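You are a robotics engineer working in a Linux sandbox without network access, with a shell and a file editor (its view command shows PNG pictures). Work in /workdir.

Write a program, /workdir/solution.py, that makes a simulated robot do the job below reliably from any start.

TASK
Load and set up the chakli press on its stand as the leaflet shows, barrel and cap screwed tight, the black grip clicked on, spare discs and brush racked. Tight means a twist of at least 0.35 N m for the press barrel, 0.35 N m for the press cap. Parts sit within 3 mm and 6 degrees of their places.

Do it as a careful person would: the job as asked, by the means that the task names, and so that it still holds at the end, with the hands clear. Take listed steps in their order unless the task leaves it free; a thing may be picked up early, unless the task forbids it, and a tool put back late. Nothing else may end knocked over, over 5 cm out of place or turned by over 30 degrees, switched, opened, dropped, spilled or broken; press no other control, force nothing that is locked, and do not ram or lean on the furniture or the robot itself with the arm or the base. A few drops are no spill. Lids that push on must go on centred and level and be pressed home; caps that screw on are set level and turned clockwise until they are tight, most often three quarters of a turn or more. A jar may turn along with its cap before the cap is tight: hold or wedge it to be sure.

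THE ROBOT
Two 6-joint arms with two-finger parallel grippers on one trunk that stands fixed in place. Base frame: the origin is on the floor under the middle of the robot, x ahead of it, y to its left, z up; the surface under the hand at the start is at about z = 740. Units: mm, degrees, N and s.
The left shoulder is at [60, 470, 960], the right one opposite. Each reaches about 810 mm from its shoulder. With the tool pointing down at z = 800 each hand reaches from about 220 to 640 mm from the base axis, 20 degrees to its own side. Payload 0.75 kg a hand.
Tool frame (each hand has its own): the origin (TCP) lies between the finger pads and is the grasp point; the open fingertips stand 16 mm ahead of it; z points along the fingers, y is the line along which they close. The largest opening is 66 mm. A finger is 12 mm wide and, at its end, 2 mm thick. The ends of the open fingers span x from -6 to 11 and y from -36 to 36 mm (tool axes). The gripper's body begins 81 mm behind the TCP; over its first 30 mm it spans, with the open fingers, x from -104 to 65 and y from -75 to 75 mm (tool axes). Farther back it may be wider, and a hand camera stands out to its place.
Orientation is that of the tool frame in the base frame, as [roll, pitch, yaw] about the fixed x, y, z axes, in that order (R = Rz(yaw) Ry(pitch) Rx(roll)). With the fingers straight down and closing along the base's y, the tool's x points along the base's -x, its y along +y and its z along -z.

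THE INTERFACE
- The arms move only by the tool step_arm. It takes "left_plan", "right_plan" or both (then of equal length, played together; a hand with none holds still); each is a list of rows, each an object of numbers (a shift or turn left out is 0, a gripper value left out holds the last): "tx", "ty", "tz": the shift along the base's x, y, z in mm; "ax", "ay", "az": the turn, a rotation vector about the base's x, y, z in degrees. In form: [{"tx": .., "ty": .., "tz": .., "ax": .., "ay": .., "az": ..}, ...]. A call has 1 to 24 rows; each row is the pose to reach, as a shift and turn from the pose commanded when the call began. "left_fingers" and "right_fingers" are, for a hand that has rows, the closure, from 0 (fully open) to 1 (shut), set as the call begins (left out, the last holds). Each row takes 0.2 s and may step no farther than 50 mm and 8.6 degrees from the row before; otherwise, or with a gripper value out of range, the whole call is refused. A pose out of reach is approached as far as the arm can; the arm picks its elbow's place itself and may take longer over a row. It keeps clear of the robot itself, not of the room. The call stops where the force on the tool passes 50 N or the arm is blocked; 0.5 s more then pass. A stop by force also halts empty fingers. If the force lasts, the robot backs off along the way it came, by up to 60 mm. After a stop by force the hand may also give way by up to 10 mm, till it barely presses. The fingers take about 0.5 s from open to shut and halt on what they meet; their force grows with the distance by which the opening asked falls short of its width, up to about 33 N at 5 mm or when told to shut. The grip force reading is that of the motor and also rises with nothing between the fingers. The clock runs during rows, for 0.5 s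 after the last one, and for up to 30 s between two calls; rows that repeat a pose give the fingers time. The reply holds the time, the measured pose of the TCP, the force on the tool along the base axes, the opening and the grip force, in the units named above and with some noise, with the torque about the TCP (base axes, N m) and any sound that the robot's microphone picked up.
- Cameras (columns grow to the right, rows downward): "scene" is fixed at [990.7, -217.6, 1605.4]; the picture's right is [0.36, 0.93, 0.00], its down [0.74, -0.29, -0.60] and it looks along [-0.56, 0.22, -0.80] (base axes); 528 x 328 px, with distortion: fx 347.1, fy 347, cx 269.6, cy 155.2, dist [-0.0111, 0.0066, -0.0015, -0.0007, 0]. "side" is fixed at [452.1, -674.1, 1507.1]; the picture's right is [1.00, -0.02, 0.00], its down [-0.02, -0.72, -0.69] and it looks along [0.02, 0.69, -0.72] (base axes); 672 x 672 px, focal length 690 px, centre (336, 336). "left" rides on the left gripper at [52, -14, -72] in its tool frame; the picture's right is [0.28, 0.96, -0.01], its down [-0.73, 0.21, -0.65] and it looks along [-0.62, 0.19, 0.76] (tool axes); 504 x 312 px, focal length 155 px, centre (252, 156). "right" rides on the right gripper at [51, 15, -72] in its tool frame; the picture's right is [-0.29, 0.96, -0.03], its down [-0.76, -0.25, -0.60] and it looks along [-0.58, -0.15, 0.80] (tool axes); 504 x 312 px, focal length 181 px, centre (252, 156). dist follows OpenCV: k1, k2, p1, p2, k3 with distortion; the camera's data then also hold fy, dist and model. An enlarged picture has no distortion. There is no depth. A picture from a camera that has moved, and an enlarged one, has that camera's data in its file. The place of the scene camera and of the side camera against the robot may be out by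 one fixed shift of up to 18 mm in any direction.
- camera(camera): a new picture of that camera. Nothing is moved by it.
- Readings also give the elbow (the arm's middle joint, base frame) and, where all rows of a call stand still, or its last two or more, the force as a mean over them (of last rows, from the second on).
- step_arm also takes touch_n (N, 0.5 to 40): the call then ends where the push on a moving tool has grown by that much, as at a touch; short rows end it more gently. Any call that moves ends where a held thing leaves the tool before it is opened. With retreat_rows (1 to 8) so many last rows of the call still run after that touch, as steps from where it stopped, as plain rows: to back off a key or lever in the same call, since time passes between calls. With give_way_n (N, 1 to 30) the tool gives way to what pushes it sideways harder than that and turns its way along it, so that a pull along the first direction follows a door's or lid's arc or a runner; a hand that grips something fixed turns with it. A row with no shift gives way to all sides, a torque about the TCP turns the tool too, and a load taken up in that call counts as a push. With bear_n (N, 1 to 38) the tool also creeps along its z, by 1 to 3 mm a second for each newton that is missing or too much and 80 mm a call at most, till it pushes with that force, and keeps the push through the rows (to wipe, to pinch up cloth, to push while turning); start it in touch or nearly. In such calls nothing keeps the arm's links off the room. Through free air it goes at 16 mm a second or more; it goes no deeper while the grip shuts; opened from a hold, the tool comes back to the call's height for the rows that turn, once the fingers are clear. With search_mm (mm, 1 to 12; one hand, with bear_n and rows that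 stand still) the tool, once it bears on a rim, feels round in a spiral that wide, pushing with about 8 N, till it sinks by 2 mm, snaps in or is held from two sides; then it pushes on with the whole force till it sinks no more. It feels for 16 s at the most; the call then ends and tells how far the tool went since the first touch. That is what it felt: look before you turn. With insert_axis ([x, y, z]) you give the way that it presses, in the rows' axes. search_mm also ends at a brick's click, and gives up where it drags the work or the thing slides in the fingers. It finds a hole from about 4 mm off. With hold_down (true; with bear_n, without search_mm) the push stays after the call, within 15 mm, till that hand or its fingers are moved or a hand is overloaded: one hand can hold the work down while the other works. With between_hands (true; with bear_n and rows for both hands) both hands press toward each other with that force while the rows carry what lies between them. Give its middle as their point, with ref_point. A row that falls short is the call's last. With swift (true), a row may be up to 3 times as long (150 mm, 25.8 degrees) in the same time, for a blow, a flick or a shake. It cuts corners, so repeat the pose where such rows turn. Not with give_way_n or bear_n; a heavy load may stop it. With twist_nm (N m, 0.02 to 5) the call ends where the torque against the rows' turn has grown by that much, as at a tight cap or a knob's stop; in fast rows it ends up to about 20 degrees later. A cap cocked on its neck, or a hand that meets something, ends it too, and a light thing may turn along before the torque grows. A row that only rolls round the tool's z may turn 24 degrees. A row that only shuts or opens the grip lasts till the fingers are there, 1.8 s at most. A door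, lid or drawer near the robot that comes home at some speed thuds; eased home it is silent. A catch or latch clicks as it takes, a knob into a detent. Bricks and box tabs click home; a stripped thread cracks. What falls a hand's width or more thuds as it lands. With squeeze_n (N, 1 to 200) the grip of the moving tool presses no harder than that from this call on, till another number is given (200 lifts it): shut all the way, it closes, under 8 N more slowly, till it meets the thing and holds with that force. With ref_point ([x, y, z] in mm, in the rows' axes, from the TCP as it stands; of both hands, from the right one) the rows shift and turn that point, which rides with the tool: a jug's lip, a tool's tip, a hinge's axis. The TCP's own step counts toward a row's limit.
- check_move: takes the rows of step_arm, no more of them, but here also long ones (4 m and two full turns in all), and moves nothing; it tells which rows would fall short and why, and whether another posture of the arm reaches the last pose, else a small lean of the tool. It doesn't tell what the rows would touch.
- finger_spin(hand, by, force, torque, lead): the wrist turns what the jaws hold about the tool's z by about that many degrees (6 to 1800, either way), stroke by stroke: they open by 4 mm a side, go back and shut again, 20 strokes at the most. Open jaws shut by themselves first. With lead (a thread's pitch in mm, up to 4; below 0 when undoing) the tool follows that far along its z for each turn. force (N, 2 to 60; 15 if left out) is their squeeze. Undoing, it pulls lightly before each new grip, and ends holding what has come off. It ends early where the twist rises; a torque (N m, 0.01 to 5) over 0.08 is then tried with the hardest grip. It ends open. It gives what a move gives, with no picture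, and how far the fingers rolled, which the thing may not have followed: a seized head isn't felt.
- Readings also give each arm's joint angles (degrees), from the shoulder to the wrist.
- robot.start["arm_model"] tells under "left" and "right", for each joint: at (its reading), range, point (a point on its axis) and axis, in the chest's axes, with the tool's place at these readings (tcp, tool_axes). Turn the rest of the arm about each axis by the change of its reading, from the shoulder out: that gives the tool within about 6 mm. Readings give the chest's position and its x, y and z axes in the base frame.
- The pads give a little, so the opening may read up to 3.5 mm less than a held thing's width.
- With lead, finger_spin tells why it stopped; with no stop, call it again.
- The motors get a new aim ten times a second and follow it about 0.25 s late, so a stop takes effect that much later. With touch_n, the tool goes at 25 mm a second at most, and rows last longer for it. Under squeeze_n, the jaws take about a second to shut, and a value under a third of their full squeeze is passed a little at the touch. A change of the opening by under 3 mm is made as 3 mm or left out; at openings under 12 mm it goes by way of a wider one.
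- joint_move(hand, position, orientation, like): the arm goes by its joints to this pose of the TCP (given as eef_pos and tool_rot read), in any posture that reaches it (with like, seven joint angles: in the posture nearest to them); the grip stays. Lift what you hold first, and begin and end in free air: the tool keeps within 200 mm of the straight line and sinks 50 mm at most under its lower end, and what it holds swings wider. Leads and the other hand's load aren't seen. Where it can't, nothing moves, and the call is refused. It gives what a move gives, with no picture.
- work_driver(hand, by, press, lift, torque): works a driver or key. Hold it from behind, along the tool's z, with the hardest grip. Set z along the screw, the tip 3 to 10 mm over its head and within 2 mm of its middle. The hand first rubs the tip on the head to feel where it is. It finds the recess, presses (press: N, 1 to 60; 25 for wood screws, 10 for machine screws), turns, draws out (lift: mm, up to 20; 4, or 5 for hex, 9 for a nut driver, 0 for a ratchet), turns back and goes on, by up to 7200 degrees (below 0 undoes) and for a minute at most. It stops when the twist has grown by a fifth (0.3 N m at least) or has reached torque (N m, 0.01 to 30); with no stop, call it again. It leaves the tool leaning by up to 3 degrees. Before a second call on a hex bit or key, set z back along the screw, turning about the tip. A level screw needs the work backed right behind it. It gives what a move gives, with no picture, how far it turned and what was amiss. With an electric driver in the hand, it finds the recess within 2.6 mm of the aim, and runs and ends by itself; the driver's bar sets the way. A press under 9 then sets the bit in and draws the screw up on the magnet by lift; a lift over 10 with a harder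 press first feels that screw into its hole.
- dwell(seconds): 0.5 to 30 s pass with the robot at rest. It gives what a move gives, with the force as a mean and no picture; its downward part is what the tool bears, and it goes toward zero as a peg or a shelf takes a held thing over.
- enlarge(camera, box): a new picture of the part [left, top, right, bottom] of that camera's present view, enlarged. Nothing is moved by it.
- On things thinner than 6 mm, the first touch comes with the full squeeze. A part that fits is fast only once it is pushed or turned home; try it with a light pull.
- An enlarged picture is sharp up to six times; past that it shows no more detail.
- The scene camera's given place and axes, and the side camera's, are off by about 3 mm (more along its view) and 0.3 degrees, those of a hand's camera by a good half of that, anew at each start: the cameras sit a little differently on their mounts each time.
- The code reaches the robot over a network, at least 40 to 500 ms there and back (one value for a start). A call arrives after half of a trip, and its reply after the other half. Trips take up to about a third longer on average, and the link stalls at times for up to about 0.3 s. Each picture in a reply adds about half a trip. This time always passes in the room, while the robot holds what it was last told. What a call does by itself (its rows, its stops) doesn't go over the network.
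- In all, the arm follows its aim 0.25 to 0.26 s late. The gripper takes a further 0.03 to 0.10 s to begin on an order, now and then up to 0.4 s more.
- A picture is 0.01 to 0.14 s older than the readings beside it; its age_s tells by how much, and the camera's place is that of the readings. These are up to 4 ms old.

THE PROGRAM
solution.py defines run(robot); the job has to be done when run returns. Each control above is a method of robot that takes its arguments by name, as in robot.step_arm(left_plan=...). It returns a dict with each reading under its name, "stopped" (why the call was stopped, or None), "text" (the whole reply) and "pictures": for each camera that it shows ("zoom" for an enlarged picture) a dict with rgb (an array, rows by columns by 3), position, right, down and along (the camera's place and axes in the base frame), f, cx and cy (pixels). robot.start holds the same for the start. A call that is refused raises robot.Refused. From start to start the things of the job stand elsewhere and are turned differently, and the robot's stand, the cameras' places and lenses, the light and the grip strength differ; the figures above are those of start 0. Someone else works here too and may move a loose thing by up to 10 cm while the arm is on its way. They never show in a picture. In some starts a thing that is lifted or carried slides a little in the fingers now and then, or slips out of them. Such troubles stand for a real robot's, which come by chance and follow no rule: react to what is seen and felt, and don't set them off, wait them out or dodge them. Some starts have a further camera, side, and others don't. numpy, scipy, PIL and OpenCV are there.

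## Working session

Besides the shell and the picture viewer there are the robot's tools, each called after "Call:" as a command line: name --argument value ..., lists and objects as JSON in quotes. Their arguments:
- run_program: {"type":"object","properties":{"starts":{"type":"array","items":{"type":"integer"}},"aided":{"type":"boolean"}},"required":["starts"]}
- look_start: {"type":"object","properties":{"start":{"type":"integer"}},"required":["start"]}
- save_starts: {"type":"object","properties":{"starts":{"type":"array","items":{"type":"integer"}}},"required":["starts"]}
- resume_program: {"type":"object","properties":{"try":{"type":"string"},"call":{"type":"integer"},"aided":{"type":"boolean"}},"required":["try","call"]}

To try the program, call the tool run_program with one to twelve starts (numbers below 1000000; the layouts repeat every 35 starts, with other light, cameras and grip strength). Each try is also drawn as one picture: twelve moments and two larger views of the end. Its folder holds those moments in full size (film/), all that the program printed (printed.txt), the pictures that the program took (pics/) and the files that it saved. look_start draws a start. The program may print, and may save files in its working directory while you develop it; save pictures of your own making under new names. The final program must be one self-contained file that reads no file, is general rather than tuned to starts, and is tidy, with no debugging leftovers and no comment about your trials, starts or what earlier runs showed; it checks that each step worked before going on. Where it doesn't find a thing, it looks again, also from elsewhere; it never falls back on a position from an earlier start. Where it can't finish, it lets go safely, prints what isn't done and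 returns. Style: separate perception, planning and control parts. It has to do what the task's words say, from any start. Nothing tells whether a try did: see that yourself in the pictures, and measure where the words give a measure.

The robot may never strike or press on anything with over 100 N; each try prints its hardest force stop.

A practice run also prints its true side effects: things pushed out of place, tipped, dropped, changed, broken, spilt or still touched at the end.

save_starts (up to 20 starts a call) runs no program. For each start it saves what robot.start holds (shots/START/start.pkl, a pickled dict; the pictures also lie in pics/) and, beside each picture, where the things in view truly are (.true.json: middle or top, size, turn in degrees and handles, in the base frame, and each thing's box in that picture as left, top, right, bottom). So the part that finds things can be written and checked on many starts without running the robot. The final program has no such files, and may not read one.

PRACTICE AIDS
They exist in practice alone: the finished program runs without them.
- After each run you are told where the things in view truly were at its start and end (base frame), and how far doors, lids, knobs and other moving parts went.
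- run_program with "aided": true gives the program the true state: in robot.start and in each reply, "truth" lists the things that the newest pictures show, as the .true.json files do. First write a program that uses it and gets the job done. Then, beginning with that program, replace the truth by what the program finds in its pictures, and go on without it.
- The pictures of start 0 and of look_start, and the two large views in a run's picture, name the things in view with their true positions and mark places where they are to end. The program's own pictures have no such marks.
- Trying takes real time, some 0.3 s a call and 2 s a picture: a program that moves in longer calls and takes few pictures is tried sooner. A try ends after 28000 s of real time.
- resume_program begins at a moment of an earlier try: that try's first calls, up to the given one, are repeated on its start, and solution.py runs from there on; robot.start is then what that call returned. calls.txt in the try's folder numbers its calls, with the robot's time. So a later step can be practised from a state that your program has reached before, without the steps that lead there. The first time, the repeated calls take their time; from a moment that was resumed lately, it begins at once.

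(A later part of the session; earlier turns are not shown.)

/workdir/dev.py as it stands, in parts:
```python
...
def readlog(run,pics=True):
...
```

View /workdir/v/a.jpg

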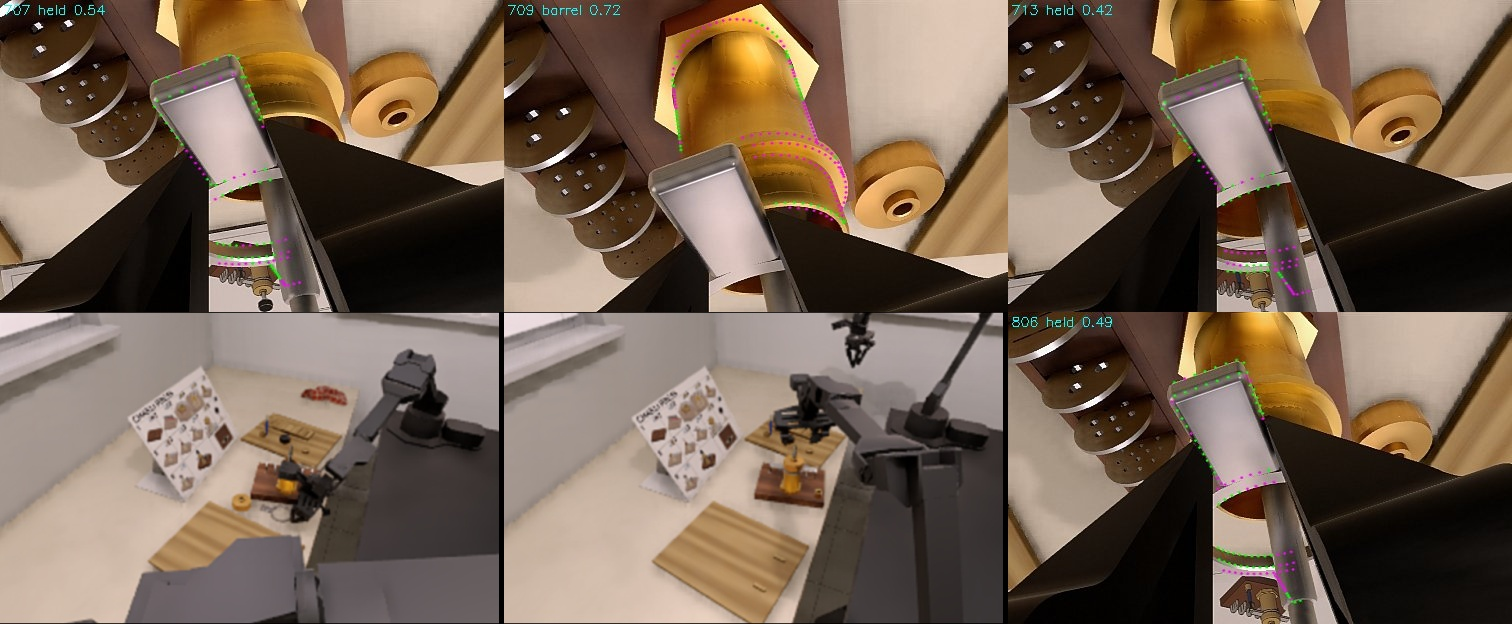

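```bash
cd /workdir && cat > tr.py <<'E'
"""tr.py RUN a b thingA thingB : true centre of A minus B, with tilt, per call that changes it"""
import sys; from dev import *
i=-1;a,b=map(int,sys.argv[2:4]);last=None
for n,k,r in readlog(sys.argv[1],False):
    if n=='note': continue
    i+=1
    if i>b: break
    if i<a or not r.get('truth'): continue
    A,B=([t for t in r['truth'] if w in t['name']] for w in sys.argv[4:6])
    if A and B:
        s=f"{np.array(A[0]['centre'])-B[0]['centre']} yaw {A[0]['yaw']} tilt {A[0]['tilt']} | B {B[0]['centre']} tilt {B[0]['tilt']}"
        if s!=last: print(i,n[:4],s)
        last=s
E
python tr.py 031_start58 705 735 "wing" "press barrel"; python tr.py 031_start58 805 850 "wing" "press barrel"; ./lg 031_start58 803 851 | cut -c1-120
```

```text
705 step [-14.  84.  16.] yaw -179.0 tilt 1 | B [406.0, -62.0, 819.0] tilt 0
706 step [ 4. -3. 61.] yaw -166.0 tilt 0 | B [406.0, -62.0, 819.0] tilt 0
710 step [ 5.  0. 49.] yaw -165.0 tilt 1 | B [406.0, -62.0, 819.0] tilt 0
711 step [ 7.  2. 49.] yaw -165.0 tilt 2 | B [406.0, -62.0, 819.0] tilt 0
712 step [ 5.  1. 49.] yaw -165.0 tilt 2 | B [406.0, -62.0, 819.0] tilt 0
714 step [ 6.  3. 49.] yaw -165.0 tilt 2 | B [406.0, -62.0, 819.0] tilt 0
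715 step [ 5.  2. 49.] yaw -165.0 tilt 2 | B [406.0, -62.0, 819.0] tilt 0
716 step [ 5.  0. 52.] yaw -165.0 tilt 1 | B [406.0, -62.0, 819.0] tilt 0
717 step [ 5.  0. 49.] yaw -165.0 tilt 2 | B [406.0, -62.0, 819.0] tilt 0
718 step [ 6.  2. 49.] yaw -165.0 tilt 2 | B [406.0, -62.0, 819.0] tilt 0
719 step [ 5.  1. 49.] yaw -165.0 tilt 2 | B [406.0, -62.0, 819.0] tilt 0
721 step [ 5.  2. 49.] yaw -165.0 tilt 3 | B [406.0, -62.0, 819.0] tilt 0
722 step [ 5.  2. 49.] yaw -165.0 tilt 2 | B [406.0, -62.0, 819.0] tilt 0
723 step [ 7.  3. 49.] yaw -165.0 tilt 2 | B [406.0, -62.0, 819.0] tilt 0
724 step [ 5.  0. 49.] yaw -165.0 tilt 1 | B [406.0, -62.0, 819.0] tilt 0
726 step [ 6.  1. 49.] yaw -165.0 tilt 2 | B [406.0, -62.0, 819.0] tilt 0
727 step [  8.   0. 125.] yaw -165.0 tilt 2 | B [406.0, -62.0, 819.0] tilt 0
728 step [ 7. -4. 59.] yaw -166.0 tilt 1 | B [406.0, -62.0, 819.0] tilt 0
730 enla [ 7. -3. 59.] yaw -166.0 tilt 1 | B [406.0, -62.0, 819.0] tilt 0
732 step [ 7.  1. 49.] yaw -165.0 tilt 2 | B [406.0, -62.0, 819.0] tilt 0
733 step [ 8.  2. 50.] yaw -165.0 tilt 3 | B [406.0, -62.0, 819.0] tilt 0
734 step [ 7.  1. 49.] yaw -165.0 tilt 3 | B [406.0, -62.0, 819.0] tilt 0
805 step [ 5. -2. 60.] yaw -166.0 tilt 0 | B [406.0, -62.0, 819.0] tilt 0
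807 enla [ 5. -2. 59.] yaw -166.0 tilt 0 | B [406.0, -62.0, 819.0] tilt 0
809 step [ 3. -1. 49.] yaw -166.0 tilt 0 | B [406.0, -62.0, 819.0] tilt 0
810 step [ 5.  1. 49.] yaw -166.0 tilt 1 | B [406.0, -62.0, 819.0] tilt 0
811 step [ 2. -2. 49.] yaw -166.0 tilt 1 | B [406.0, -62.0, 819.0] tilt 0
812 step [ 2. -1. 54.] yaw -166.0 tilt 1 | B [406.0, -62.0, 819.0] tilt 0
813 step [ 2. -1. 49.] yaw -166.0 tilt 1 | B [406.0, -62.0, 819.0] tilt 0
815 step [ 1. -2. 68.] yaw -166.0 tilt 1 | B [406.0, -62.0, 819.0] tilt 0
816 step [ 3. -1. 60.] yaw -166.0 tilt 0 | B [406.0, -62.0, 819.0] tilt 0
820 step [ 3. -2. 48.] yaw -166.0 tilt 0 | B [406.0, -62.0, 819.0] tilt 0
821 step [ 3. -2. 50.] yaw -167.0 tilt 4 | B [406.0, -62.0, 819.0] tilt 0
822 step [ 2. -3. 50.] yaw -167.0 tilt 3 | B [406.0, -62.0, 819.0] tilt 0
823 step [ 3. -2. 54.] yaw -167.0 tilt 3 | B [406.0, -62.0, 819.0] tilt 0
824 step [ 3. -2. 50.] yaw -167.0 tilt 3 | B [406.0, -62.0, 819.0] tilt 0
826 step [  3.  -2. 118.] yaw -167.0 tilt 3 | B [406.0, -62.0, 819.0] tilt 0
827 step [ -6.  35. 119.] yaw -63.0 tilt 21 | B [406.0, -62.0, 819.0] tilt 0
828 step [ 4.  0. 53.] yaw 13.0 tilt 10 | B [406.0, -62.0, 819.0] tilt 0
830 step [  4.  -1. 131.] yaw 14.0 tilt 10 | B [406.0, -62.0, 819.0] tilt 0
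831 step [ -1.  34. 131.] yaw -93.0 tilt 6 | B [406.0, -62.0, 819.0] tilt 0
832 step [ 3.  0. 59.] yaw -166.0 tilt 2 | B [406.0, -62.0, 819.0] tilt 0
834 step [  3.  -1. 124.] yaw -166.0 tilt 1 | B [406.0, -62.0, 819.0] tilt 0
835 step [ 57. -54.  82.] yaw -166.0 tilt 1 | B [406.0, -62.0, 819.0] tilt 0
838 step [ 57. -55. 134.] yaw -167.0 tilt 1 | B [406.0, -62.0, 819.0] tilt 0
839 step [ 3.  1. 58.] yaw -166.0 tilt 1 | B [406.0, -62.0, 819.0] tilt 0
840 step [ 1.  0. 48.] yaw -166.0 tilt 1 | B [406.0, -62.0, 819.0] tilt 0
841 step [ 1.  0. 43.] yaw -166.0 tilt 1 | B [406.0, -62.0, 819.0] tilt 0
842 step [ 0. -1. 30.] yaw -166.0 tilt 1 | B [406.0, -62.0, 819.0] tilt 0
844 step [ 0. -1. 30.] yaw -166.0 tilt 0 | B [406.0, -62.0, 819.0] tilt 0
803 closed wing grip gap 17.6 of 16.95 [-0.4 0.4 -0.3 -0.0 -0.0 0.]
806 held wing grip 0.49 270 17.6 [0.0 0.5 0.5] [0.3 -0.0 -0.1]
806 lookout [0. 0. 0.]
807 see stand 0.66 [163] [0.0 0.2 0.1 -0.1]
808 see barrel 0.7 202 [-0.73 -0.0 0.] [-0. 0. -0.]
809 settle [0.32 -0.8 -0.6 -0.4 0.1 -0.0]
810 rim 0 3 [-2.15 -1.0 1.9] [0.3 -0.3 0.]
811 settle [-1.05 -1.2 -0.5 -0.2 0.0 -0.1]
813 settle [-1.12 -0.5 -1.1 -0.1 0.2 0.1]
814 held wing grip 0.46 275 17.6 [-0.1 0.4 -1.0] [0.2 -0.9 -0.4]
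817 held wing grip 0.48 270 17.6 [0.1 0.2 -0.1] [0.0 0.0 -0.1]
817 lookout [0. 0. 0.]
818 see stand 0.63 [187] [-0.1 0.0 0.0 -0.0]
819 see barrel 0.67 180 [-0.3 0.1 0.] [-0. 0. -0.]
820 settle [0.21 -0.9 -0.7 0.0 0.0 0.1]
821 rim 0 3 [-0.43 0.7 1.7] [0.3 -0.2 -0.1]
822 settle [-0.43 -1.3 -1.3 -0.3 0.1 0.0]
824 settle [0.09 -0.3 -1.0 -0.0 0.0 -0.2]
825 held wing grip 0.51 142 17.6 [-1.4 0.0 -22.1] [0.6 -28.7 -0.3]
829 held wing grip 0.49 262 17.6 [0.1 -0.6 8.6] [-0.2 10.7 0.2]
833 held wing grip 0.55 275 17.6 [-1.2 -0.3 1.5] [-0.4 -1.2 0.8]
833 lookout [-38.64 -62.9 -28.1]
836 see stand 0.76 [92] [-0.3 0.4 1. -0.0]
837 see barrel 0.69 615 [0.0 0.1 0.] [-0. 0. -0.]
840 settle [0.66 -0.2 -2.9 -0.1 0.1 -0.0]
841 rim 0 3 [0.19 0.3 -4.3] [-0.1 0.1 -0.2]
842 down 2 [-0.47 -0.9 -0.6 0.0 0.0 -0.2]
848 see stand 0.71 [236] [-0.0 0.0 -0.3 0.]
851 see wing grip 0.63 1102 [-0.3 -0.2 1.5] [-0.4 -0.4 0.2]
851 SITS wing grip [0.24 -29.4 71.5] [-0.8 -1.3 0.9] 0.61
```

```bash
cd /workdir && ./lg 031_start60 640 740 | cut -c1-140; python tr.py 031_start60 646 652 "wing" "press barrel"; python tr.py 031_start60 672 740 "wing" "press barrel"
```

```text
642 see wing grip 0.62 490 [-1.4 0.3 2.0] [1.2 1.3 0.3]
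644 see wing grip 0.6 482 [0.22 -0.2 -0.9] [-0.8 2.5 -0.0]
644 see wing grip 0.61 962 [-0.2 0.2 1.1] [1.5 -0.7 0.1]
645 settle [0.42 -0.8 1.8 -0.3 -0.3 -0.3]
648 closed wing grip gap 17.6 of 16.89 [-0.4 0.1 -2.8 0.0 -0.3 0.1]
649 STOPPED step_arm stopped in row 3 (left hand): the held thing left the tool; the commanded pose is now the measured one
649 MISHAP the left arm was stopped: stopped in row 3 (left hand): the held thing left the tool; the commanded pose is now the measured one
653 resync False [-0.5 1.17 -4.4 0.4 0.3 -0.2]
662 found wing grip [424.31 165.8 758.3] [0. 0. 1.] 0.7 15.78
662 STEP wing grip 2.02 left [39.5 0. 3.] [-0.2 0. -0.9] False [44. 56. 56. -6. 82. 158.]
665 see wing grip 0.6 737 [0.54 -0.7 0.0] [0.0 -1.2 0.1]
667 see wing grip 0.6 620 [1.27 -2.4 1.8] [-2.3 -1.1 -0.0]
668 settle [-2.02 -0.2 0.8 0.0 0.1 -0.2]
671 closed wing grip gap 17.4 of 16.89 [0.2 0.3 -1.7 0.0 0.3 -0.0]
675 held wing grip 0.49 325 17.4 [0.1 -0.0 0.5] [-0.1 1.4 -0.4]
675 lookout [0. 0. 0.]
676 see stand 0.71 [81] [-0.1 -1.0 0.1 0.0]
677 see barrel 0.73 130 [-0.5 0.3 0.] [-0. 0. 0.]
678 settle [-0.13 -0.4 0.6 -0.0 -0.0 -0.1]
679 rim 0 3 [1.65 0.7 4.0] [-0.5 -0.2 -0.1]
680 settle [0.12 -0.2 -0. 0.0 0.2 -0.0]
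681 held wing grip 0.58 95 17.4 [-2.8 -0.0 -23.0] [-0.3 -36.8 1.2]
681 MISHAP the wing grip cannot be set down as it is held
684 down 2 [0.86 1.1 1.0 -0.1 -0.2 -0.0]
688 STEP wing grip 4.88 left [39.5 0. 3.] [-0.1 0. -0.9] False [33. 49. 72. -6. 52. 37.]
691 see wing grip 0.56 730 [-1.2 -0.6 2.2] [0.4 0.3 0.2]
693 see wing grip 0.58 630 [-0.3 -0.0 0.2] [0.1 0.1 -0.0]
693 see wing grip 0.57 1360 [0.5 0.1 -0.5] [0.0 -0.0 0.0]
694 settle [-1.26 -0.1 0.0 0.0 0.0 0.0]
696 closed wing grip gap 17.6 of 16.89 [0.6 -0.6 0.5 -0.1 0.0 0.0]
699 held wing grip 0.55 370 17.6 [-1.7 0.1 3.0] [-0.2 -0.4 -1.0]
699 lookout [-3.54 -75.1 -24.2]
702 see stand 0.69 [102] [-0.0 -0.3 0.3 0.1]
703 see barrel 0.1 455 [-1.35 -0.2 0.] [0. -0. -0.]
706 settle [-1.04 0.0 -2.7 0.3 0.2 0.2]
707 rim 0 3 [-0.01 -0.3 -0.8] [0.2 0.1 0.1]
708 rim 0 6 [-0.18 -0.1 -6.3] [0.1 0. 0.1]
709 down 2 [-0.83 1.1 -6.4 0.7 0.4 0.2]
717 see stand 0.68 [84] [0.0 1.5 -0.5 -0.1]
720 see wing grip 0.09 800 [1.5 -1.4 -0.6] [-0.9 -0.0 -1.8]
723 see stand 0.48 [131] [-0.2 -0.8 0.2 -0.2]
725 see stand 0.62 [271] [0. -0.1 -0.0 -0.0]
729 see wing grip 0.15 797 [1.3 -0.6 -0.5] [-1.2 2.0 -0.7]
737 found wing grip [344.98 -82.0 764.3] [0. -0. 1.] 0.7 16.59
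737 SITS wing grip [4.15 -61.4 1.8] [-32. -2.9 -70.4] 18.24
737 MISHAP the wing grip does not sit in its place
737 STEP wing grip 4.34 right [39.5 0. 3.] [-0.4 0. -0.9] False [-64. 59. 52. 16. 87. 40.]
740 see wing grip 0.71 510 [1.0 0.1 -1.2] [-1.0 -1.5 -0.]
646 step [ 46. 245. -49.] yaw 111.0 tilt 0 | B [366.0, -82.0, 805.0] tilt 0
648 step [ 46. 245. -49.] yaw 110.0 tilt 0 | B [366.0, -82.0, 805.0] tilt 0
649 step [ 48. 245. -49.] yaw 111.0 tilt 0 | B [366.0, -82.0, 805.0] tilt 0
672 step [ 48. 246. -36.] yaw 112.0 tilt 0 | B [366.0, -82.0, 805.0] tilt 0
673 step [70. 99. 45.] yaw -8.0 tilt 17 | B [366.0, -82.0, 805.0] tilt 0
674 step [ 1. -3. 57.] yaw -90.0 tilt 1 | B [366.0, -82.0, 805.0] tilt 0
678 step [ 0. -4. 48.] yaw -91.0 tilt 1 | B [366.0, -82.0, 805.0] tilt 0
679 step [ 1. -5. 50.] yaw -91.0 tilt 4 | B [366.0, -82.0, 805.0] tilt 0
680 step [ 0. -4. 49.] yaw -91.0 tilt 3 | B [366.0, -82.0, 805.0] tilt 0
682 step [ -1.  -3. 115.] yaw -91.0 tilt 3 | B [366.0, -82.0, 805.0] tilt 0
683 step [146. 234. -41.] yaw -179.0 tilt 13 | B [407.0, -57.0, 803.0] tilt 62
684 step [145. 234. -55.] yaw -179.0 tilt 0 | B [407.0, -57.0, 803.0] tilt 62
696 step [146. 234. -55.] yaw -179.0 tilt 0 | B [407.0, -57.0, 803.0] tilt 62
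697 step [147. 236. -14.] yaw -179.0 tilt 0 | B [407.0, -57.0, 803.0] tilt 62
698 step [-42. -26.  57.] yaw 90.0 tilt 1 | B [407.0, -57.0, 803.0] tilt 62
699 enla [-42. -25.  55.] yaw 90.0 tilt 1 | B [407.0, -57.0, 803.0] tilt 62
700 step [-48. -15. 128.] yaw 90.0 tilt 1 | B [407.0, -57.0, 803.0] tilt 62
701 step [-118.  -26.   80.] yaw 90.0 tilt 1 | B [407.0, -57.0, 803.0] tilt 62
704 step [-117.  -26.  128.] yaw 90.0 tilt 1 | B [407.0, -57.0, 803.0] tilt 62
705 step [-41. -26.  55.] yaw 90.0 tilt 1 | B [407.0, -57.0, 803.0] tilt 62
706 step [-42. -24.  51.] yaw 90.0 tilt 1 | B [407.0, -57.0, 803.0] tilt 62
707 step [-41. -24.  49.] yaw 90.0 tilt 1 | B [407.0, -57.0, 803.0] tilt 62
708 step [-41. -24.  43.] yaw 90.0 tilt 1 | B [407.0, -57.0, 803.0] tilt 62
709 step [-42. -23.  25.] yaw 90.0 tilt 2 | B [407.0, -57.0, 803.0] tilt 62
710 step [-41. -23.  25.] yaw 90.0 tilt 1 | B [407.0, -57.0, 803.0] tilt 62
711 step [-73. -29. -40.] yaw 108.0 tilt 180 | B [407.0, -57.0, 802.0] tilt 62
```

```bash
cd /workdir && cat src/g_planning.py
```

```text
# ============================================================================ planning

TRUNK = rectangle(0, 195, -700, 700, 880)   # the top of the robot's trunk, with the room that the arms leave round it
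ROLLS = (-133, 163)                         # the wrist's roll as a stroke of screwing ends and begins
COST = operator.attrgetter("cost")


def box_points(x0, x1, y0, y1, z0, z1, step=16):
    axes = [np.linspace(a, b, int((b - a) / step) + 2) for a, b in ((x0, x1), (y0, y1), (z0, z1))]
    points = np.stack(np.meshgrid(*axes), axis=-1).reshape(-1, 3)
    return points[((points == [x0, y0, z0]) | (points == [x1, y1, z1])).any(axis=1)]


@functools.lru_cache(maxsize=80)
def hand_points(gap, side):
    """Points all over a hand with its fingers and camera, in the tool's frame."""
    fingers = [(x, sign * (gap / 2 + y), TIP - back) for sign in (1, -1)
               for back in (0, 5, 10, 16, 23, 31, 40, 50, 60, 70, 85)
               for x in np.linspace(max(-0.6 - 0.36 * back, -26), 30 if back > 50 else 9 + 0.21 * back, 2 + back // 20)
               for y in (0.09 * back, min(1 + 0.44 * back, 29))]
    return np.vstack([fingers, box_points(-39, 39, -79, 79, -108, -77), box_points(-108, -46, -26, 26, -150, -85),
                      box_points(34, 69, -11 * side - 20, -11 * side + 20, -95, -56),
                      box_points(-50, 50, -50, 50, -245, -108, 25)])


class Relief:
    """The height of all that stands on the table, on a grid, spread sideways by each of some margins."""

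    CELL, CORNER, SIZE = 2.0, np.array([60.0, -800.0]), (440, 800)
    MARGINS = (2, 6, 16)

    def __init__(self, scene, *without, more=()):
        self.heights = np.full(self.SIZE, scene.table, np.float32)
        solids = [TRUNK, *scene.boards, *scene.holders, *more]
        solids += [solid for part in scene.known(*without) for solid in part.solids()]
        for corners in sorted(solids, key=lambda corners: corners[:, 2].max()):
            outline = cv2.convexHull(np.stack(self.cells(corners)[::-1], axis=1))
            cv2.fillConvexPoly(self.heights, outline, float(corners[:, 2].max()))
        self.spread = [cv2.dilate(self.heights, self.disk(margin)) for margin in self.MARGINS]
        if scene.boards:
            self.spread[1:] = np.maximum(self.spread[1:], self.leaflet(scene))

    def cells(self, points):
        cells = ((points[..., :2] - self.CORNER) / self.CELL + 0.5).astype(np.int32)
        return cells[..., 0].clip(0, self.SIZE[0] - 1), cells[..., 1].clip(0, self.SIZE[1] - 1)

    def disk(self, radius):
        return cv2.getStructuringElement(cv2.MORPH_ELLIPSE, (2 * round(radius / self.CELL) + 1,) * 2)

    def leaflet(self, scene):
        """A slope that covers the leaflet, which leans back behind the boards."""
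        x, y = np.indices(self.SIZE, np.float32) * self.CELL + self.CORNER[:, None, None]
        foot = np.mean([board[:, 0].max() for board in scene.boards]) + 20
        between = np.abs(y - np.vstack(scene.boards)[:, 1].mean()) < 280
        return scene.table + np.clip(x - foot, 0, 260) * between

    def overlap(self, points, margin):
        """How far each set of points has to rise to be clear of the relief with that margin (an index)."""
        return (self.spread[margin][self.cells(points)] - points[..., 2]).max(axis=-1)

    def crowding(self, points):
        """A cost for each set of points that comes near the relief; endless where it cuts in."""
        tight, near, wide = (self.overlap(points, margin) for margin in range(3))
        return np.where(tight > 0.5, np.inf, np.clip(near + 2, 0, 5) * 0.5 + np.clip(wide + 4, 0, 15) * 0.06)

    def level_spots(self, spots, footprint):
        """Those spots round which the surface is bare and level, over a footprint and a little farther."""
        cells = self.cells(spots[:, None] + footprint)
        high, low = (spread(self.heights, self.disk(10))[cells] for spread in (cv2.dilate, cv2.erode))
        return spots[(high.max(axis=1) - low.min(axis=1) < 0.5) & (np.abs(high[:, 0] - spots[:, 2]) < 2.9)]


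def opening(hold, scale):
    return min(WIDEST, hold.width * scale + (-16 if hold.inside else 12 if hold.flat else 20))


@dataclass
class Move:
    """One pick and place. `grasp` is the tool's pose in the part's frame; a `stopover` is a place on the way."""
    cost: float
    part: Part = None
    arm: object = None
    hold: Hold = None
    grasp: np.ndarray = None
    stopover: np.ndarray = None


class Planner:
    """Chooses arms, holds, stopovers and ways through the air."""

    def __init__(self, scene, arms):
        self.scene, self.arms = scene, arms

    @staticmethod
    def tool_costs(arm, tools, gap, relief):
        """What it costs an arm to bring its tool down to each of these poses."""
        chain = arm.chain
        above = chain.within_reach(shift(Z * 30) @ tools, 5)
        costs = (chain.strain(chain.solve(tools)) + chain.strain(chain.solve(above))) / 2
        costs += (np.degrees(np.arccos(np.clip(-tools[..., 2, 2], -1, 1))) / 45) ** 2
        costs += np.where(np.abs(tools[..., 2, 1]) > 0.52, np.inf, 0)
        able = np.isfinite(costs)
        if relief is not None and able.any():
            costs[able] += relief.crowding(carry_all(tools[able], hand_points(round(gap), arm.side)))
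        return costs

    def hold_costs(self, part, pose, relief):
        """The costs of having a part at a pose, by arm, hold and symmetry of the part."""
        return np.array([[self.tool_costs(arm, pose @ part.symmetries @ hold.tool(part.scale),
                                          opening(hold, part.scale), relief) + hold.cost / 2
                          for hold in part.kind.holds] for arm in self.arms])

    def best_move(self, part, picks, places, stopover=None):
        costs = picks + places.min(axis=-1, keepdims=True)
        arm, hold, symmetry = np.unravel_index(costs.argmin(), costs.shape)
        hold = part.kind.holds[hold]
        return Move(costs.min(), part, self.arms[arm], hold, part.symmetries[symmetry] @ hold.tool(part.scale), stopover)

    def move(self, part, goal):
        """The next move that brings a part to a pose: straight there, to a stopover, or that of a part in its way."""
        relief = Relief(self.scene, part)
        picks, places = (self.hold_costs(part, pose, relief) for pose in (part.pose, goal))
        if not np.isfinite(picks.min()):
            return self.unblocking(part)

        def by_way_of(stopover, obstacles):
            move = self.best_move(part, picks, self.hold_costs(part, shift(Z * 3) @ stopover, obstacles), stopover)
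            if np.isfinite(move.cost):
                may_roll = part.kind is not DISC and stopover[2, 2] < 0.7
                move.cost += self.best_move(part, self.hold_costs(part, stopover, obstacles), places).cost + 3 + 2 * may_roll
            return move

        best = self.best_move(part, picks, places)
        if best.cost > 6:
            for hope in sorted((by_way_of(stopover, None) for stopover in self.stopovers(part, relief)), key=COST):
                if hope.cost < best.cost - 1:
                    best = min(best, by_way_of(hope.stopover, relief), key=COST)
        return best

    def unblocking(self, part):
        """The move that takes away a loose part which keeps the hands from another."""
        loose = [other for other in self.scene.neighbours(part, self.scene.stand) if not other.mounted]
        loose.sort(key=lambda other: length(other.centre - part.centre))
        for count, other in enumerate(loose, 1):
            if np.isfinite(self.hold_costs(part, part.pose, Relief(self.scene, part, *loose[:count])).min()):
                return self.clearing(other, [polygon(130, self.scene.table + 2, centre=part.centre), *other.solids()])
        return Move(np.inf)

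    def clearing(self, part, taken):
        """The move that takes a part to a free place, where some more solids count as taken."""
        picks = self.hold_costs(part, part.pose, Relief(self.scene, part))
        later = Relief(self.scene, part, more=taken)
        return min([Move(np.inf)] + [self.best_move(part, picks, self.hold_costs(part, stopover, later), stopover)
                                     for stopover in self.stopovers(part, later)], key=COST)

    def stroke(self, part, holds):
        """The move that takes a part on its thread so as to turn it far, and by how many degrees it can."""
        options = [(Move(np.inf), 0)]
        for arm in self.arms:
            for hold in holds:
                grasps = part.symmetries[::-1] @ hold.tool(part.scale)
                postures = arm.chain.solve(part.pose @ grasps)
                able = np.isfinite(arm.chain.strain(postures)) & (ROLLS[0] < postures[:, 5]) & (postures[:, 5] < ROLLS[1])
                angles = [10 * (np.roll(able, -i).argmin() - 1) for i in range(len(able))]
                cost = length(part.centre - arm.chain.shoulder) + 5 * angle_between(hold.toward, -Z) - max(angles)
                if max(angles) > 30:
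                    options.append((Move(cost, part, arm, hold, grasps[np.argmax(angles)]), max(angles)))
        return min(options, key=lambda option: option[0].cost)

    def best_alike(self, arm, goal, relief=None):
        """Of the turns that leave a held part the same, the one that suits the hand best at a goal."""
        tools = goal @ arm.load.symmetries @ arm.grasp
        gap, relief = opening(arm.hold, arm.load.scale), relief or Relief(self.scene, arm.load)
        costs = np.min([self.tool_costs(arm, shift(Z * up) @ tools, gap, relief) + up for up in (0, 4)], axis=0)
        costs += np.abs(arm.chain.solve(tools) - arm.q).max(axis=-1) / 300
        return arm.load.symmetries[costs.argmin()] if np.isfinite(costs.min()) else None

    def free_places(self, part, rests, relief):
        """For each pose of rest, places on the table and the boards that have room for a part, the handiest first."""
        scene = self.scene
        spots = scene.ground(grid(250, 580, -420, 420, 12)).reshape(-1, 3)
        spots = spots[spots[:, 2] < scene.table + BOARD_HEIGHT + 1]
        spots = spots[np.argsort(np.abs(spots[:, 1]) + 0.5 * spots[:, 0])]
        for rest in rests:
            outline = carry(rest, part.shape.corners) * [1, 1, 0]
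            outline = outline[ConvexHull(outline[:, :2]).vertices]
            footprint = np.vstack([outline, outline / 2, (outline + np.roll(outline, 1, axis=0)) / 2])
            inland = carry(inverse(scene.edge), spots[:, None] + outline)[..., 0].min(axis=1) > 35
            chosen = []
            for spot in relief.level_spots(spots[inland], footprint):
                if len(chosen) < 12 and all(length(spot - other) > 55 for other in chosen):
                    chosen.append(spot)
                    yield shift(spot) @ rest

    def stopovers(self, part, relief):
        """Free places where a part can be stood, or laid again if it lies: for a spare disc, the empty slots."""
        scene = self.scene
        if part.kind is DISC:
            seats = [scene.stand.pose @ disc_seat(slot, scene.scale) for slot in SLOTS]
            return [seat for seat in seats
                    if all(length(other.centre - carry(seat, part.middle)) > 10 for other in scene.known())]
        tilts = {tilt for tilt, _ in part.kind.rests if not tilt or abs(part.pose[2, 2]) < 0.7}
        return list(self.free_places(part, [rest for tilt in tilts for rest in part.ways_to_lie(tilt, step=45)], relief))

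    def resting_place(self, arm):
        """A free place for a held part, in the pose of rest that the hand can give it with the least tilting."""
        part = arm.load
        relief = Relief(self.scene, part)
        now = angle_between(part.pose[:3, 2], Z)
        for tilt in [*sorted({tilt for tilt, _ in part.kind.rests}, key=lambda tilt: abs(tilt - now)), now]:
            places = self.free_places(part, [turn(Z * yaw) @ part.resting(tilt) for yaw in range(0, 360, 30)], relief)
            for place in sorted(places, key=lambda place: length(place[:3, 3] - arm.pose[:3, 3])):
                if self.best_alike(arm, place, relief) is not None:
                    return place
        return None

    def brace(self, rod, crown):
        """For the click: an arm and its pose to pinch the rod from the side, the other and its pose on the crown."""
        relief = Relief(self.scene, *(self.scene.part(kind) for kind in (PLUNGER, CAP, GRIP)))
        pitches, ways = np.meshgrid([10, 15, 20, 26], np.arange(0, 360, 6))
        pinches = np.array([shift(rod + Z * (3 - 0.2 * (pitch - 10))) @ turn(Z * way) @ turn(X * 180)
                            @ turn(Y * (90 - pitch)) @ shift([0.55, 0, 7 - TIP])
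                            for pitch, way in zip(pitches.flat, ways.flat)])
        presses = np.array([shift(crown) @ turn(Z * way) @ turn(X * lean) @ DOWN @ shift([-4.25, 0, -TIP])
                            for way in ways[:, 0] for lean in range(-30, 31, 6)])
        options = []
        for holder, presser in (self.arms, self.arms[::-1]):
            holding = sum(self.tool_costs(holder, pinches @ shift(-Z * back), WIDEST, relief) for back in (0, 60))
            pinch = pinches[(holding := holding + pitches.ravel() / 4).argmin()]
            pressing = self.tool_costs(presser, presses, 0, relief) + 8 * np.abs(presses[:, 2, 1])
            pressing += (2 * presses[:, :2, 0] + 6 * presses[:, :2, 2]) @ pinch[:2, 2]
            options.append((holding.min() + pressing.min(), holder, pinch, presser, presses[pressing.argmin()]))
        return min(options, key=lambda option: option[0])

    def shown(self, arm, tool, part, shape):
        """How many samples of a part's edges a hand's camera sees from a pose of the tool."""
        lens = arm.seat(copy.copy(arm.lens), tool)
        back = inverse(lens.pose)
        others = [(other.shape, back @ other.pose, 0.3) for other in self.scene.neighbours(part, arm.load)]
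        return len(Contour(lens, shape, back @ part.pose, others))

    def vantages(self, arm, part, afresh):
        """The cost of seeing a part closely from two sides, and the poses for it: `afresh`, far from the present one."""
        ways = np.arange(0, 360, 20)
        distances, leans = np.array([(175, 14), (215, 14), (270, 14), (190, 26), (190, 2), (230, -6)]).T
        poses = np.array([[shift(part.centre) @ turn(Z * way) @ turn(-Y * lean) @ DOWN
                           @ shift(-arm.mount[:3, 3] - SIGHT * far) for far, lean in zip(distances, leans)] for way in ways])
        relief, sparse = Relief(self.scene), part.shape.thinned(100)
        costs = sum(self.tool_costs(arm, shift(-Z * lower) @ poses, arm.gap, relief) for lower in (0, 20))
        costs += distances / 25 + np.abs(leans - 14) / 5
        costs += np.abs(arm.chain.solve(poses) - arm.q).max(axis=-1) / (-40 if afresh else 150)
        able = np.isfinite(costs)
        costs[able] += [max(0, 22 - self.shown(arm, tool, part, sparse)) for tool in poses[able]]
        poses, costs = poses[np.arange(len(ways)), costs.argmin(axis=1)], costs.min(axis=1).clip(0, 100)
        pairs = np.add.outer(costs * 1.01, costs) + np.maximum(120 - np.abs(wrap(np.subtract.outer(ways, ways))), 0) / 8
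        return pairs.min(), [poses[i] for i in np.unravel_index(pairs.argmin(), pairs.shape) if costs[i] < 100]

    def lookout(self, arm, parts):
        """A pose near its own from which a hand sees enough of some parts, past what it holds."""
        def cost(tool):
            lack = sum(max(0.0, 1 - self.shown(arm, tool, part, part.shape) / (100 if part.kind is STAND else 50))
                       for part in parts)
            away = length((tool - here)[:3, 3])
            return lack + away / 400 + (arm.chain.strain(arm.chain.solve(tool)) / 40 if away else 0)

        here = arm.pose
        others = np.array([shift(aside) @ here for aside in np.r_[polygon(40, 15, 8), polygon(75, 25, 8)]])
        others[:, 2, 3] += np.maximum(self.lifts(arm, others), 0)
        return min([here, *others], key=cost)

    def stand_cost(self, pose):
        """How badly the stand stands for the work: one hand must come straight over the press, the other near it."""
        def distances(point):
            return [length((carry(pose, point * self.scene.scale) - arm.chain.shoulder)[:2]) for arm in self.arms]
        near, far = sorted(distances(POCKET))
        cost = (max(near - 525, 0) / 12) ** 2 + (max(far - 570, 0) / 35) ** 2
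        for part, slot in zip(self.scene.parts, SLOTS):
            cost += (max(distances(slot)[int(part.centre[1] * self.arms[0].side < 0)] - 570, 0) / 80) ** 2
            cost += (max(TRUNK[:, 0].max() + 95 - carry(pose, slot * self.scene.scale)[0], 0) / 6) ** 2
        return cost

    def stand_shift(self):
        """The best shift of the stand along the table, and the loose parts that have to make way for it."""
        scene = self.scene
        loose = [part for part in scene.known(scene.stand) if not part.mounted]
        x, y = STAND_HALF * scene.scale
        rim = carry(scene.stand.pose, box_points(-x, x, -y, y, 0, 0, 10))
        relief = Relief(scene, *scene.known())
        room = cv2.distanceTransform((relief.heights < scene.table + 1).astype(np.uint8), cv2.DIST_L2, 5) * relief.CELL
        options = [(self.stand_cost(scene.stand.pose) - 2, np.zeros(3), [])]
        for move in grid(-260, 20, -140, 140, 10).reshape(-1, 3):
            way = rim + np.linspace(0, 1, 12)[:, None, None] * move
            gaps = room[relief.cells(way)].min(axis=1)
            if gaps.min() < min(gaps[0] - 1, 10) or carry(inverse(scene.edge), way[-1])[:, 0].min() < 12:
                continue
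            swept = Hull(way[0] + Z * 200, way[-1] + Z * 200, way[0] - Z * 50, way[-1] - Z * 50)
            blockers = [part for part in loose if swept.distance(np.vstack(part.solids())).min() < 5]
            cost = self.stand_cost(shift(move) @ scene.stand.pose) + length(move) / 70 + 4 * len(blockers)
            options.append((cost + 12 / (gaps[-1] + 1), move, blockers))
        _, move, blockers = min(options, key=lambda option: option[0])
        later = Relief(scene, *scene.known(), more=self.room_for_press(move))
        return move, blockers + [part for part in loose
                                 if self.hold_costs(part, part.pose, later).min() > 9 > self.hold_costs(part, part.pose, relief).min()]

    def room_for_press(self, move):
        """What the stand sweeps in a shift, and what stands on it there in the end."""
        stand, (x, y, _) = self.scene.stand, POCKET
        solids = [rectangle(-72, 72, 22, 70, 32), polygon(31, 160, 12, centre=POCKET),
                  rectangle(x - 62, x + 62, y - 9, y + 9, 78)]
        top = stand.solids()[0]
        return [np.r_[top, top + move], *(carry(stand.pose, solid * stand.scale) + move for solid in solids)]

    def lifts(self, arm, tools):
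        """How far a hand and its load have to rise from each of these poses to pass well clear of everything."""
        points = hand_points(round(arm.gap), arm.side)
        if arm.load:
            points = np.r_[points, carry(inverse(arm.grasp), arm.load.shape.thinned(150).creases[:, :3])]
        return Relief(self.scene, arm.load).overlap(carry_all(tools, points), 2) + (24 if arm.load else 14)

    def route(self, arm, goal):
        """Postures that lead an arm up as far as needed, and those that lead it across by the joints and down to a pose."""
        chain = arm.chain
        ends = np.array([arm.q, chain.solve(goal)])
        postures = np.linspace(*ends, int(np.abs(np.diff(ends, axis=0) / [1.5, 2, 2, 4, 3, 6]).max()) + 2)
        poses = chain.pose(postures)
        lifts = self.lifts(arm, poses)
        if not arm.load:
            from_ends = np.linalg.norm(poses[:, None, :2, 3] - poses[[0, -1], :2, 3], axis=-1).min(axis=1)
            lifts = np.maximum(lifts, self.scene.table + np.minimum(60 + 2 * from_ends, 135) - poses[:, 2, 3])
        apart = np.abs(np.subtract.outer(*[np.arange(len(lifts))] * 2))
        poses[:, 2, 3] += np.maximum((lifts - 6 * np.maximum(apart - 2, 0)).max(axis=1), 0)
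        lifted = chain.solve(chain.within_reach(poses, 22))
        lifted = np.clip(postures + wrap(lifted - postures), chain.low + 3, chain.high - 3)
        return straight(chain, arm.pose, poses[0]), np.vstack([lifted, straight(chain, poses[-1], goal)])


def disc_seat(slot, scale):
    return shift((slot + Z * 9) * scale) @ turn(Y * 90) @ shift(-Z * 1.2 * scale)


DOWN = turn(Y * 180)
SIGHT = turn(-Y * 13)[:3, 2]    # in the tool's frame, the middle of the hand camera's free view


def viewpoint(arm, point, distance, yaw=0.0, lean=0.0):
    """A pose of the tool from which its camera sees a point; it leans outward as far as the arm's reach asks."""
    outward = turn(Z * heading(point - arm.chain.shoulder))
    poses = np.array([shift(point) @ outward @ turn(-Y * (lean + more)) @ turn(Z * yaw) @ DOWN
                      @ shift(-arm.mount[:3, 3] - SIGHT * distance) for more in range(-15, 70, 3)])
    costs = arm.chain.strain(arm.chain.solve(poses)) + np.abs(np.arange(-15, 70, 3)) / 6
    return poses[costs.argmin()] if np.isfinite(costs.min()) else None


def parking(arm):
    outward = turn(Z * 20 * arm.side)
    return shift(arm.chain.shoulder + carry(outward, [300, 0, 40])) @ outward @ DOWN


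def backed_off(arm, tool, distance):
    """A pose of the tool drawn back from another, between straight up and straight back."""
    return arm.chain.within_reach(shift(unit(0.5 * Z - tool[:3, 2]) * distance) @ tool, 24)
```

```bash
cd /workdir && cat src/f_scene.py
```

```text
# ============================================================================ perception: the things on the table

class Part:
    """One thing of the job, at the scale of this press."""

    def __init__(self, kind, scale):
        self.kind, self.name, self.scale = kind, kind.name, scale
        self.shape = kind.shape.scaled(scale)
        corners = self.shape.corners
        self.middle = (corners.min(axis=0) + corners.max(axis=0)) / 2
        self.pose = None
        self.mounted = False    # whether it rides on the stand
        turns = [turn(Z * a) for a in np.arange(0, 360, kind.period or 10)]
        flips = [np.eye(4), turn(X * 180, self.middle)][:1 + kind.reversible]
        self.symmetries = np.array([a @ b for b in flips for a in turns])

    @property
    def centre(self):
        return carry(self.pose, self.middle)

    def resting(self, tilt=0, height=0):
        """Its pose when it lies with this tilt, its middle over the origin."""
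        pose = turn(Y * tilt) @ shift(-self.middle)
        return shift(Z * (height - carry(pose, self.shape.corners)[:, 2].min())) @ pose

    def ways_to_lie(self, tilt, height=0, step=12):
        """Its poses when it lies with this tilt, turned every way in steps of so many degrees."""
        period = (180 if self.kind.reversible else 360) if tilt else self.kind.period
        return [turn(Z * yaw) @ self.resting(tilt, height) for yaw in np.arange(0, period or 1, step)]

    def settled(self, pose, tolerance=3):
        """A pose that is nearly one of rest, made exactly so."""
        for tilt, _ in self.kind.rests:
            for wanted in (tilt, 180 - tilt)[:1 + self.kind.reversible]:
                excess = angle_between(pose[:3, 2], Z) - wanted
                if abs(excess) < tolerance:
                    return turn(unit(np.cross(pose[:3, 2], Z)) * excess, carry(pose, self.middle)) @ pose
        return pose

    def offset(self, pose, other):
        """How far apart two poses of this part are, in mm and in degrees, its symmetries aside."""
        tilt = angle_between(pose[:3, 2], other[:3, 2])
        angle = min(tilt, 180 - tilt) if self.kind.reversible else tilt
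        if self.kind.period:
            angle = min(length(difference(alike, other)[3:]) for alike in pose @ self.symmetries)
        return length(carry(pose - other, self.middle)), angle

    def solids(self):
        return [carry(self.pose, hull.corners) for hull, _ in self.shape.solids]

    def screens(self, pose):
        """The shape and pose of the holder that may hide its foot, if it stands as it does in one."""
        (radius, height), (tilt, raised) = self.kind.holder, self.kind.rests[0]
        if height <= raised or abs(angle_between(pose[:3, 2], Z) - tilt) > 20:
            return []
        foot = [*carry(pose, self.middle)[:2], carry(pose, self.shape.corners)[:, 2].min()]
        return [(Shape(50).prism(polygon(radius, -5, 8), height + 5), shift(foot))]

    def overlaps(self, pose, other):
        def reaches_into(a, a_pose, b, b_pose):
            core = a.middle + 0.6 * (np.r_[a.shape.corners, [a.middle]] - a.middle)
            return b.shape.distance(carry(inverse(b_pose) @ a_pose, core)).min() < (8 if a.kind is b.kind else 0)
        return reaches_into(self, pose, other, other.pose) or reaches_into(other, other.pose, self, pose)


@dataclass
class Match:
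    """Where pictures put a part: `score` is the share of its edges that they bear out, `shown` their length."""
    pose: np.ndarray
    score: float = 0.0
    shown: float = 0.0

    @property
    def good(self):
        return self.score > 0.42 and self.shown > 40

    @property
    def evidence(self):
        return (self.score - 0.4) * np.sqrt(self.shown)

    @property
    def sure(self):
        return self.score > 0.6 and self.evidence > 7


def match(part, pose, views, sigmas, reaches, blockers=(), play=(0, 0, 0), axes=np.eye(3)):
    """Fit a part to pictures whose cameras may each be out by `play` mm along their own axes.

    `sigmas` tell how far it may be shifted along, and turned about, the axes; `blockers` may hide it.
    """
    middle = carry(pose, part.middle)

    def placed(x):
        return shift(axes @ x[:3]) @ turn(axes @ x[3:6], middle) @ pose

    def sight(number, view):
        back = inverse(view.pose)
        return Sight(view, part.shape, lambda x: shift(x[6 + 3 * number:][:3]) @ back @ placed(x),
                     [(shape, back @ place, 0.3) for shape, place in blockers])

    sights = [sight(*numbered) for numbered in enumerate(views)]
    fit = fit_edges(sights, np.r_[sigmas, np.tile(play, len(views))], reaches)
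    return Match(placed(fit.unknowns), fit.score, fit.counts.sum() * part.shape.spacing)


def match_held(part, view, tool, squash, wobble):
    """Fit a part that is held, perhaps squashed, and may have slid or swung between the pads."""
    flatten = tool @ np.diag([1, squash, 1, 1]) @ inverse(tool)
    view.blockers = [blocker for blocker in view.blockers if blocker[0] is not part.shape]

    def fit_from(pose):
        return match(part, pose, [view], [2, 0.5, 2, wobble, 4, wobble], [4, 2.5, 1.5, 1, 0.7], axes=tool[:3, :3])

    found = fit_from(flatten @ part.pose)
    if found.score < 0.62:
        swung = [turn(tool[:3, 1] * angle, carry(tool, Z * 8)) @ flatten @ part.pose for angle in range(-36, 37, 12)]
        slid = [shift(s) @ pose for pose in swung for s in likely_shifts(view, part.shape, pose, 10, 1, tool[:3, ::2])]
        found = max([found] + [fit_from(pose) for pose in slid], key=lambda other: other.evidence + (other is found))
    show("held", [Contour(view, part.shape, inverse(view.pose) @ found.pose)], f"{found.score:.2f}")  # DEV
    found.pose = inverse(flatten) @ found.pose
    found.pose = frame(found.pose[:3, 3], found.pose[:3, 1], found.pose[:3, 2])
    return found


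def best_views(part, pose, views, count=3):
    """The views that show most of a part."""
    sparse = part.shape.thinned(60)
    shares = []
    for view in views:
        seen_as = inverse(view.pose) @ pose
        contour = Contour(view, sparse, seen_as) if view.contains(view.project(carry(seen_as, part.middle)), -30) else ()
        shares.append(len(contour) and len(contour) / contour.total)
    return [views[i] for i in np.argsort(shares)[::-1][:count] if shares[i] > 0.5]


def search(part, poses, views, spots, step, count):
    """The likeliest places of a part that lies, in one of these poses, somewhere on a grid of spots."""
    sparse = part.shape.thinned(100)
    guesses = [(score, shift(spots[row, column]) @ pose) for pose in poses
               for score, row, column in summits(vote(views, sparse, pose, spots, step, 160), 3, count)]
    tried, matches = [], []
    for _, pose in sorted(guesses, key=lambda guess: -guess[0]):
        if len(tried) < count and all(length(carry(pose - p, part.middle)) > 2.5 * step
                                      or angle_between(pose[:3, 2], p[:3, 2]) > 30 for p in tried):
            tried.append(pose)
            if chosen := best_views(part, pose, views):
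                found = match(part, pose, chosen, [5, 5, 4, 6, 6, 12], [7, 4, 2.5, 1.5], part.screens(pose), (1, 1, 0))
                found.score -= max(0.0, echo(part, found.pose, chosen) - 0.25)
                matches.append(found)
    return matches


def echo(part, pose, views):
    """How well a part also fits when slid on by its own size: so it does where only a long edge was matched."""
    size, sparse = np.ptp(part.shape.corners, axis=0).max(), part.shape.thinned(100)
    ways = [sign * way for way in (pose[:3, 2], unit(np.cross(pose[:3, 2] + 1e-3 * X, Z))) for sign in (1, -1)]
    supports = [np.concatenate([Contour(view, sparse, inverse(view.pose) @ shift(way * size) @ pose).support(0.9)
                                for view in views]) for way in ways]
    return max(support.sum() / (len(support) + 10) for support in supports)


def find_board(views, stand, side, top):
    """The board to one side of the stand: the corners of its top."""
    shape = Shape(5).prism(rectangle(-152, 152, -120, 120, -BOARD_HEIGHT), BOARD_HEIGHT)
    spots = grid(340, 580, -100, 100, 8) + [0, stand[1, 3] + side * 280, top]
    guesses = [(score, shift(spots[row, column]) @ turn(Z * yaw)) for yaw in range(-24, 25, 3)
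               for score, row, column in summits(vote(views, shape.thinned(150), turn(Z * yaw), spots, 14, 900), 2, 1)]
    boards = []
    for _, pose in sorted(guesses, key=lambda guess: -guess[0])[:4]:
        def placed(x):
            return nudged(pose, [*x[:3], 0, 0, x[3]]) @ np.diag([1 + x[4], 1 + x[5], 1, 1])
        sights = [Sight(view, shape, lambda x, back=inverse(view.pose): back @ placed(x)) for view in views]
        fit = fit_edges(sights, [20, 20, 2, 5, 0.04, 0.04], [20, 12, 6, 3, 2])
        oddness = np.maximum(np.abs(fit.unknowns[4:]) - 0.07, 0).sum()
        boards.append((fit.score - 4 * oddness, carry(placed(fit.unknowns), shape.corners[4:])))
    return max(boards, key=lambda board: board[0])[1]


def find_table_edge(views, height, things):
    """The table's near edge, as a pose whose x axis points onto the table. `things` are points known to be on it."""
    shape = Shape(8).line(-Y * 400, Y * 400)
    shape.solids.append((Hull(rectangle(1, 2, -400, 400, -2), rectangle(1, 2, -400, 400, -1)), None))
    edges = []
    for yaw in np.arange(-14, 14.1, 0.5):
        pose = turn(Z * yaw)
        nearest = carry(inverse(pose), things)[:, 0].min()
        spots = grid(nearest - 120, nearest + 10, 0, 0, 3) + Z * height
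        edges += [(score, shift(spots[row, 0]) @ pose)
                  for score, row, _ in summits(vote(views, shape, pose, spots, 4, 900), 2, 1)]
    score, pose = max(edges, key=lambda edge: edge[0])
    say("table edge", score, pose[0, 3], heading(pose[:, 0]))  # DEV
    return pose if score > 0.55 else shift([things[:, 0].min(), 0, height])


class Scene:
    """What is known of the table and of everything on it."""

    def __init__(self, stand_pose, scale):
        self.scale = scale
        self.stand = Part(STAND, scale)
        self.stand.pose = stand_pose
        self.table = stand_pose[2, 3] - STAND_HEIGHT * scale
        self.parts = [Part(kind, scale) for kind in
                      [DISC] * len(SLOTS) + [RING, STAR, BARREL, DOUGH, PLUNGER, WING, CAP, GRIP, BRUSH]]
        self.boards, self.holders, self.edge = [], [], None
        self.mirages = []       # (kind, place) of finds that a closer look did not bear out

    def part(self, kind):
        return next(part for part in self.parts if part.kind is kind)

    def known(self, *but):
        return [part for part in [self.stand, *self.parts] if part.pose is not None and part not in but]

    def move_stand(self, pose):
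        change = pose @ inverse(self.stand.pose)
        for part in self.known():
            if part.mounted or part is self.stand:
                part.pose = change @ part.pose

    def chart(self, views):
        """Find the boards and the table's edge."""
        self.boards = [find_board(views, self.stand.pose, side, self.table + BOARD_HEIGHT) for side in (1, -1)]
        self.edge = find_table_edge(views, self.table, np.vstack(self.boards + self.stand.solids()))

    def note_holders(self):
        """Mark the room that the rack, blocks and holder take under and beside the parts that came on them."""
        for part in self.known(self.stand):
            radius, height = part.kind.holder
            if radius:
                self.holders.append(polygon(radius, self.table + BOARD_HEIGHT + height, 12, centre=part.centre))

    def ground(self, spots):
        """The spots, set on the table, on a board or on the stand."""
        spots = spots * [1, 1, 0] + Z * self.table
        for corners, height in zip([self.stand.solids()[0], *self.boards], [STAND_HEIGHT * self.scale] + 2 * [BOARD_HEIGHT]):
            inside = Hull(corners + Z * 50, corners - Z * 50).distance(spots.reshape(-1, 3)) < 0
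            spots[inside.reshape(spots.shape[:-1]), 2] = self.table + height
        return spots

    def plausible(self, part, found):
        """Whether a part could be where it was found: over the table, not sunk into it, and clear of the others.

        A sure find may reach into the place of another part, which it will have pushed aside.
        """
        centre = carry(found.pose, part.middle)
        sunk = self.ground(centre[None])[0, 2] - carry(found.pose, part.shape.corners)[:, 2].min()
        return (carry(inverse(self.edge), centre)[0] > 0 and sunk < 6 + 10 * (part.kind is not DISC)
                and not any(kind is part.kind and length(place - centre) < 10 for kind, place in self.mirages)
                and all(length(other.centre - centre) > 12 for other in self.known(part))
                and not any(part.overlaps(found.pose, other) for other in self.known(part)
                            if other.kind is part.kind or not found.sure))

    def recognise(self, views, area=(220, 720, -600, 620), step=5):
        """Look in the pictures for the missing parts, first as they usually lie. Returns the doubtful finds."""
        spots = self.ground(grid(*area, step))
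        doubtful = []
        for usual_only, least in ((True, 0.55), (False, 0.45)):
            missing = [part for part in self.parts if part.pose is None]
            offers = []
            for part in {part.name: part for part in missing}.values():
                count = 4 + 5 * sum(other.kind is part.kind for other in self.parts)
                poses = [pose for rest in part.kind.rests[:1 if usual_only else None] for pose in part.ways_to_lie(*rest)]
                offers += [(found, part.kind) for found in search(part, poses, views, spots, step, count)
                           if found.score > least]
            for found, kind in sorted(offers, key=lambda offer: -offer[0].evidence):
                part = next((part for part in missing if part.kind is kind and part.pose is None), None)
                if part and self.plausible(part, found):
                    part.pose = part.settled(found.pose)
                    say("found", part.name, part.centre, part.pose[:3, 2], found.score, found.evidence)  # DEV
                    doubtful += [part] * int(found.evidence < 9)
        return doubtful

    def neighbours(self, part, *but):
        return [other for other in self.known(part, *but) if length(other.centre - part.centre) < 170]

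    def refine(self, part, views, reach=0, sigmas=(3, 3, 2.5, 3, 3, 6), tips=()):
        """Fit a part to close pictures, near where it is thought to be, or else tipped from there by some angles."""
        def best_of(poses):
            return max((match(part, pose, views, sigmas, [4, 2.5, 1.5, 1], others + part.screens(pose), play)
                        for pose in poses), key=lambda found: found.evidence)

        others = [(other.shape, other.pose) for other in self.neighbours(part)]
        play = (0.5, 0.5, 1) if len(views) > 1 else (0, 0, 1)
        shifts = [np.zeros(3)]
        if reach:
            ray = unit(part.centre - views[-1].pose[:3, 3])
            shifts += [5 * ray, -5 * ray, *likely_shifts(views[-1], part.shape, part.pose, reach, 2)]
        found = best_of(shift(s) @ part.pose for s in shifts)
        if tips and found.score < 0.6:
            tipped = best_of(part.pose @ turn(axis * angle) for angle in tips for axis in polygon(1, 0, 8))
            found = tipped if tipped.score > max(0.5, found.score + 0.05) else found
        show(part.name, [Contour(views[-1], part.shape, inverse(views[-1].pose) @ found.pose)], f"{found.score:.2f}")  # DEV
        say("  see", part.name, found.score, int(found.shown), carry(found.pose - part.pose, part.middle), difference(found.pose, part.pose)[3:])  # DEV
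        return found
```

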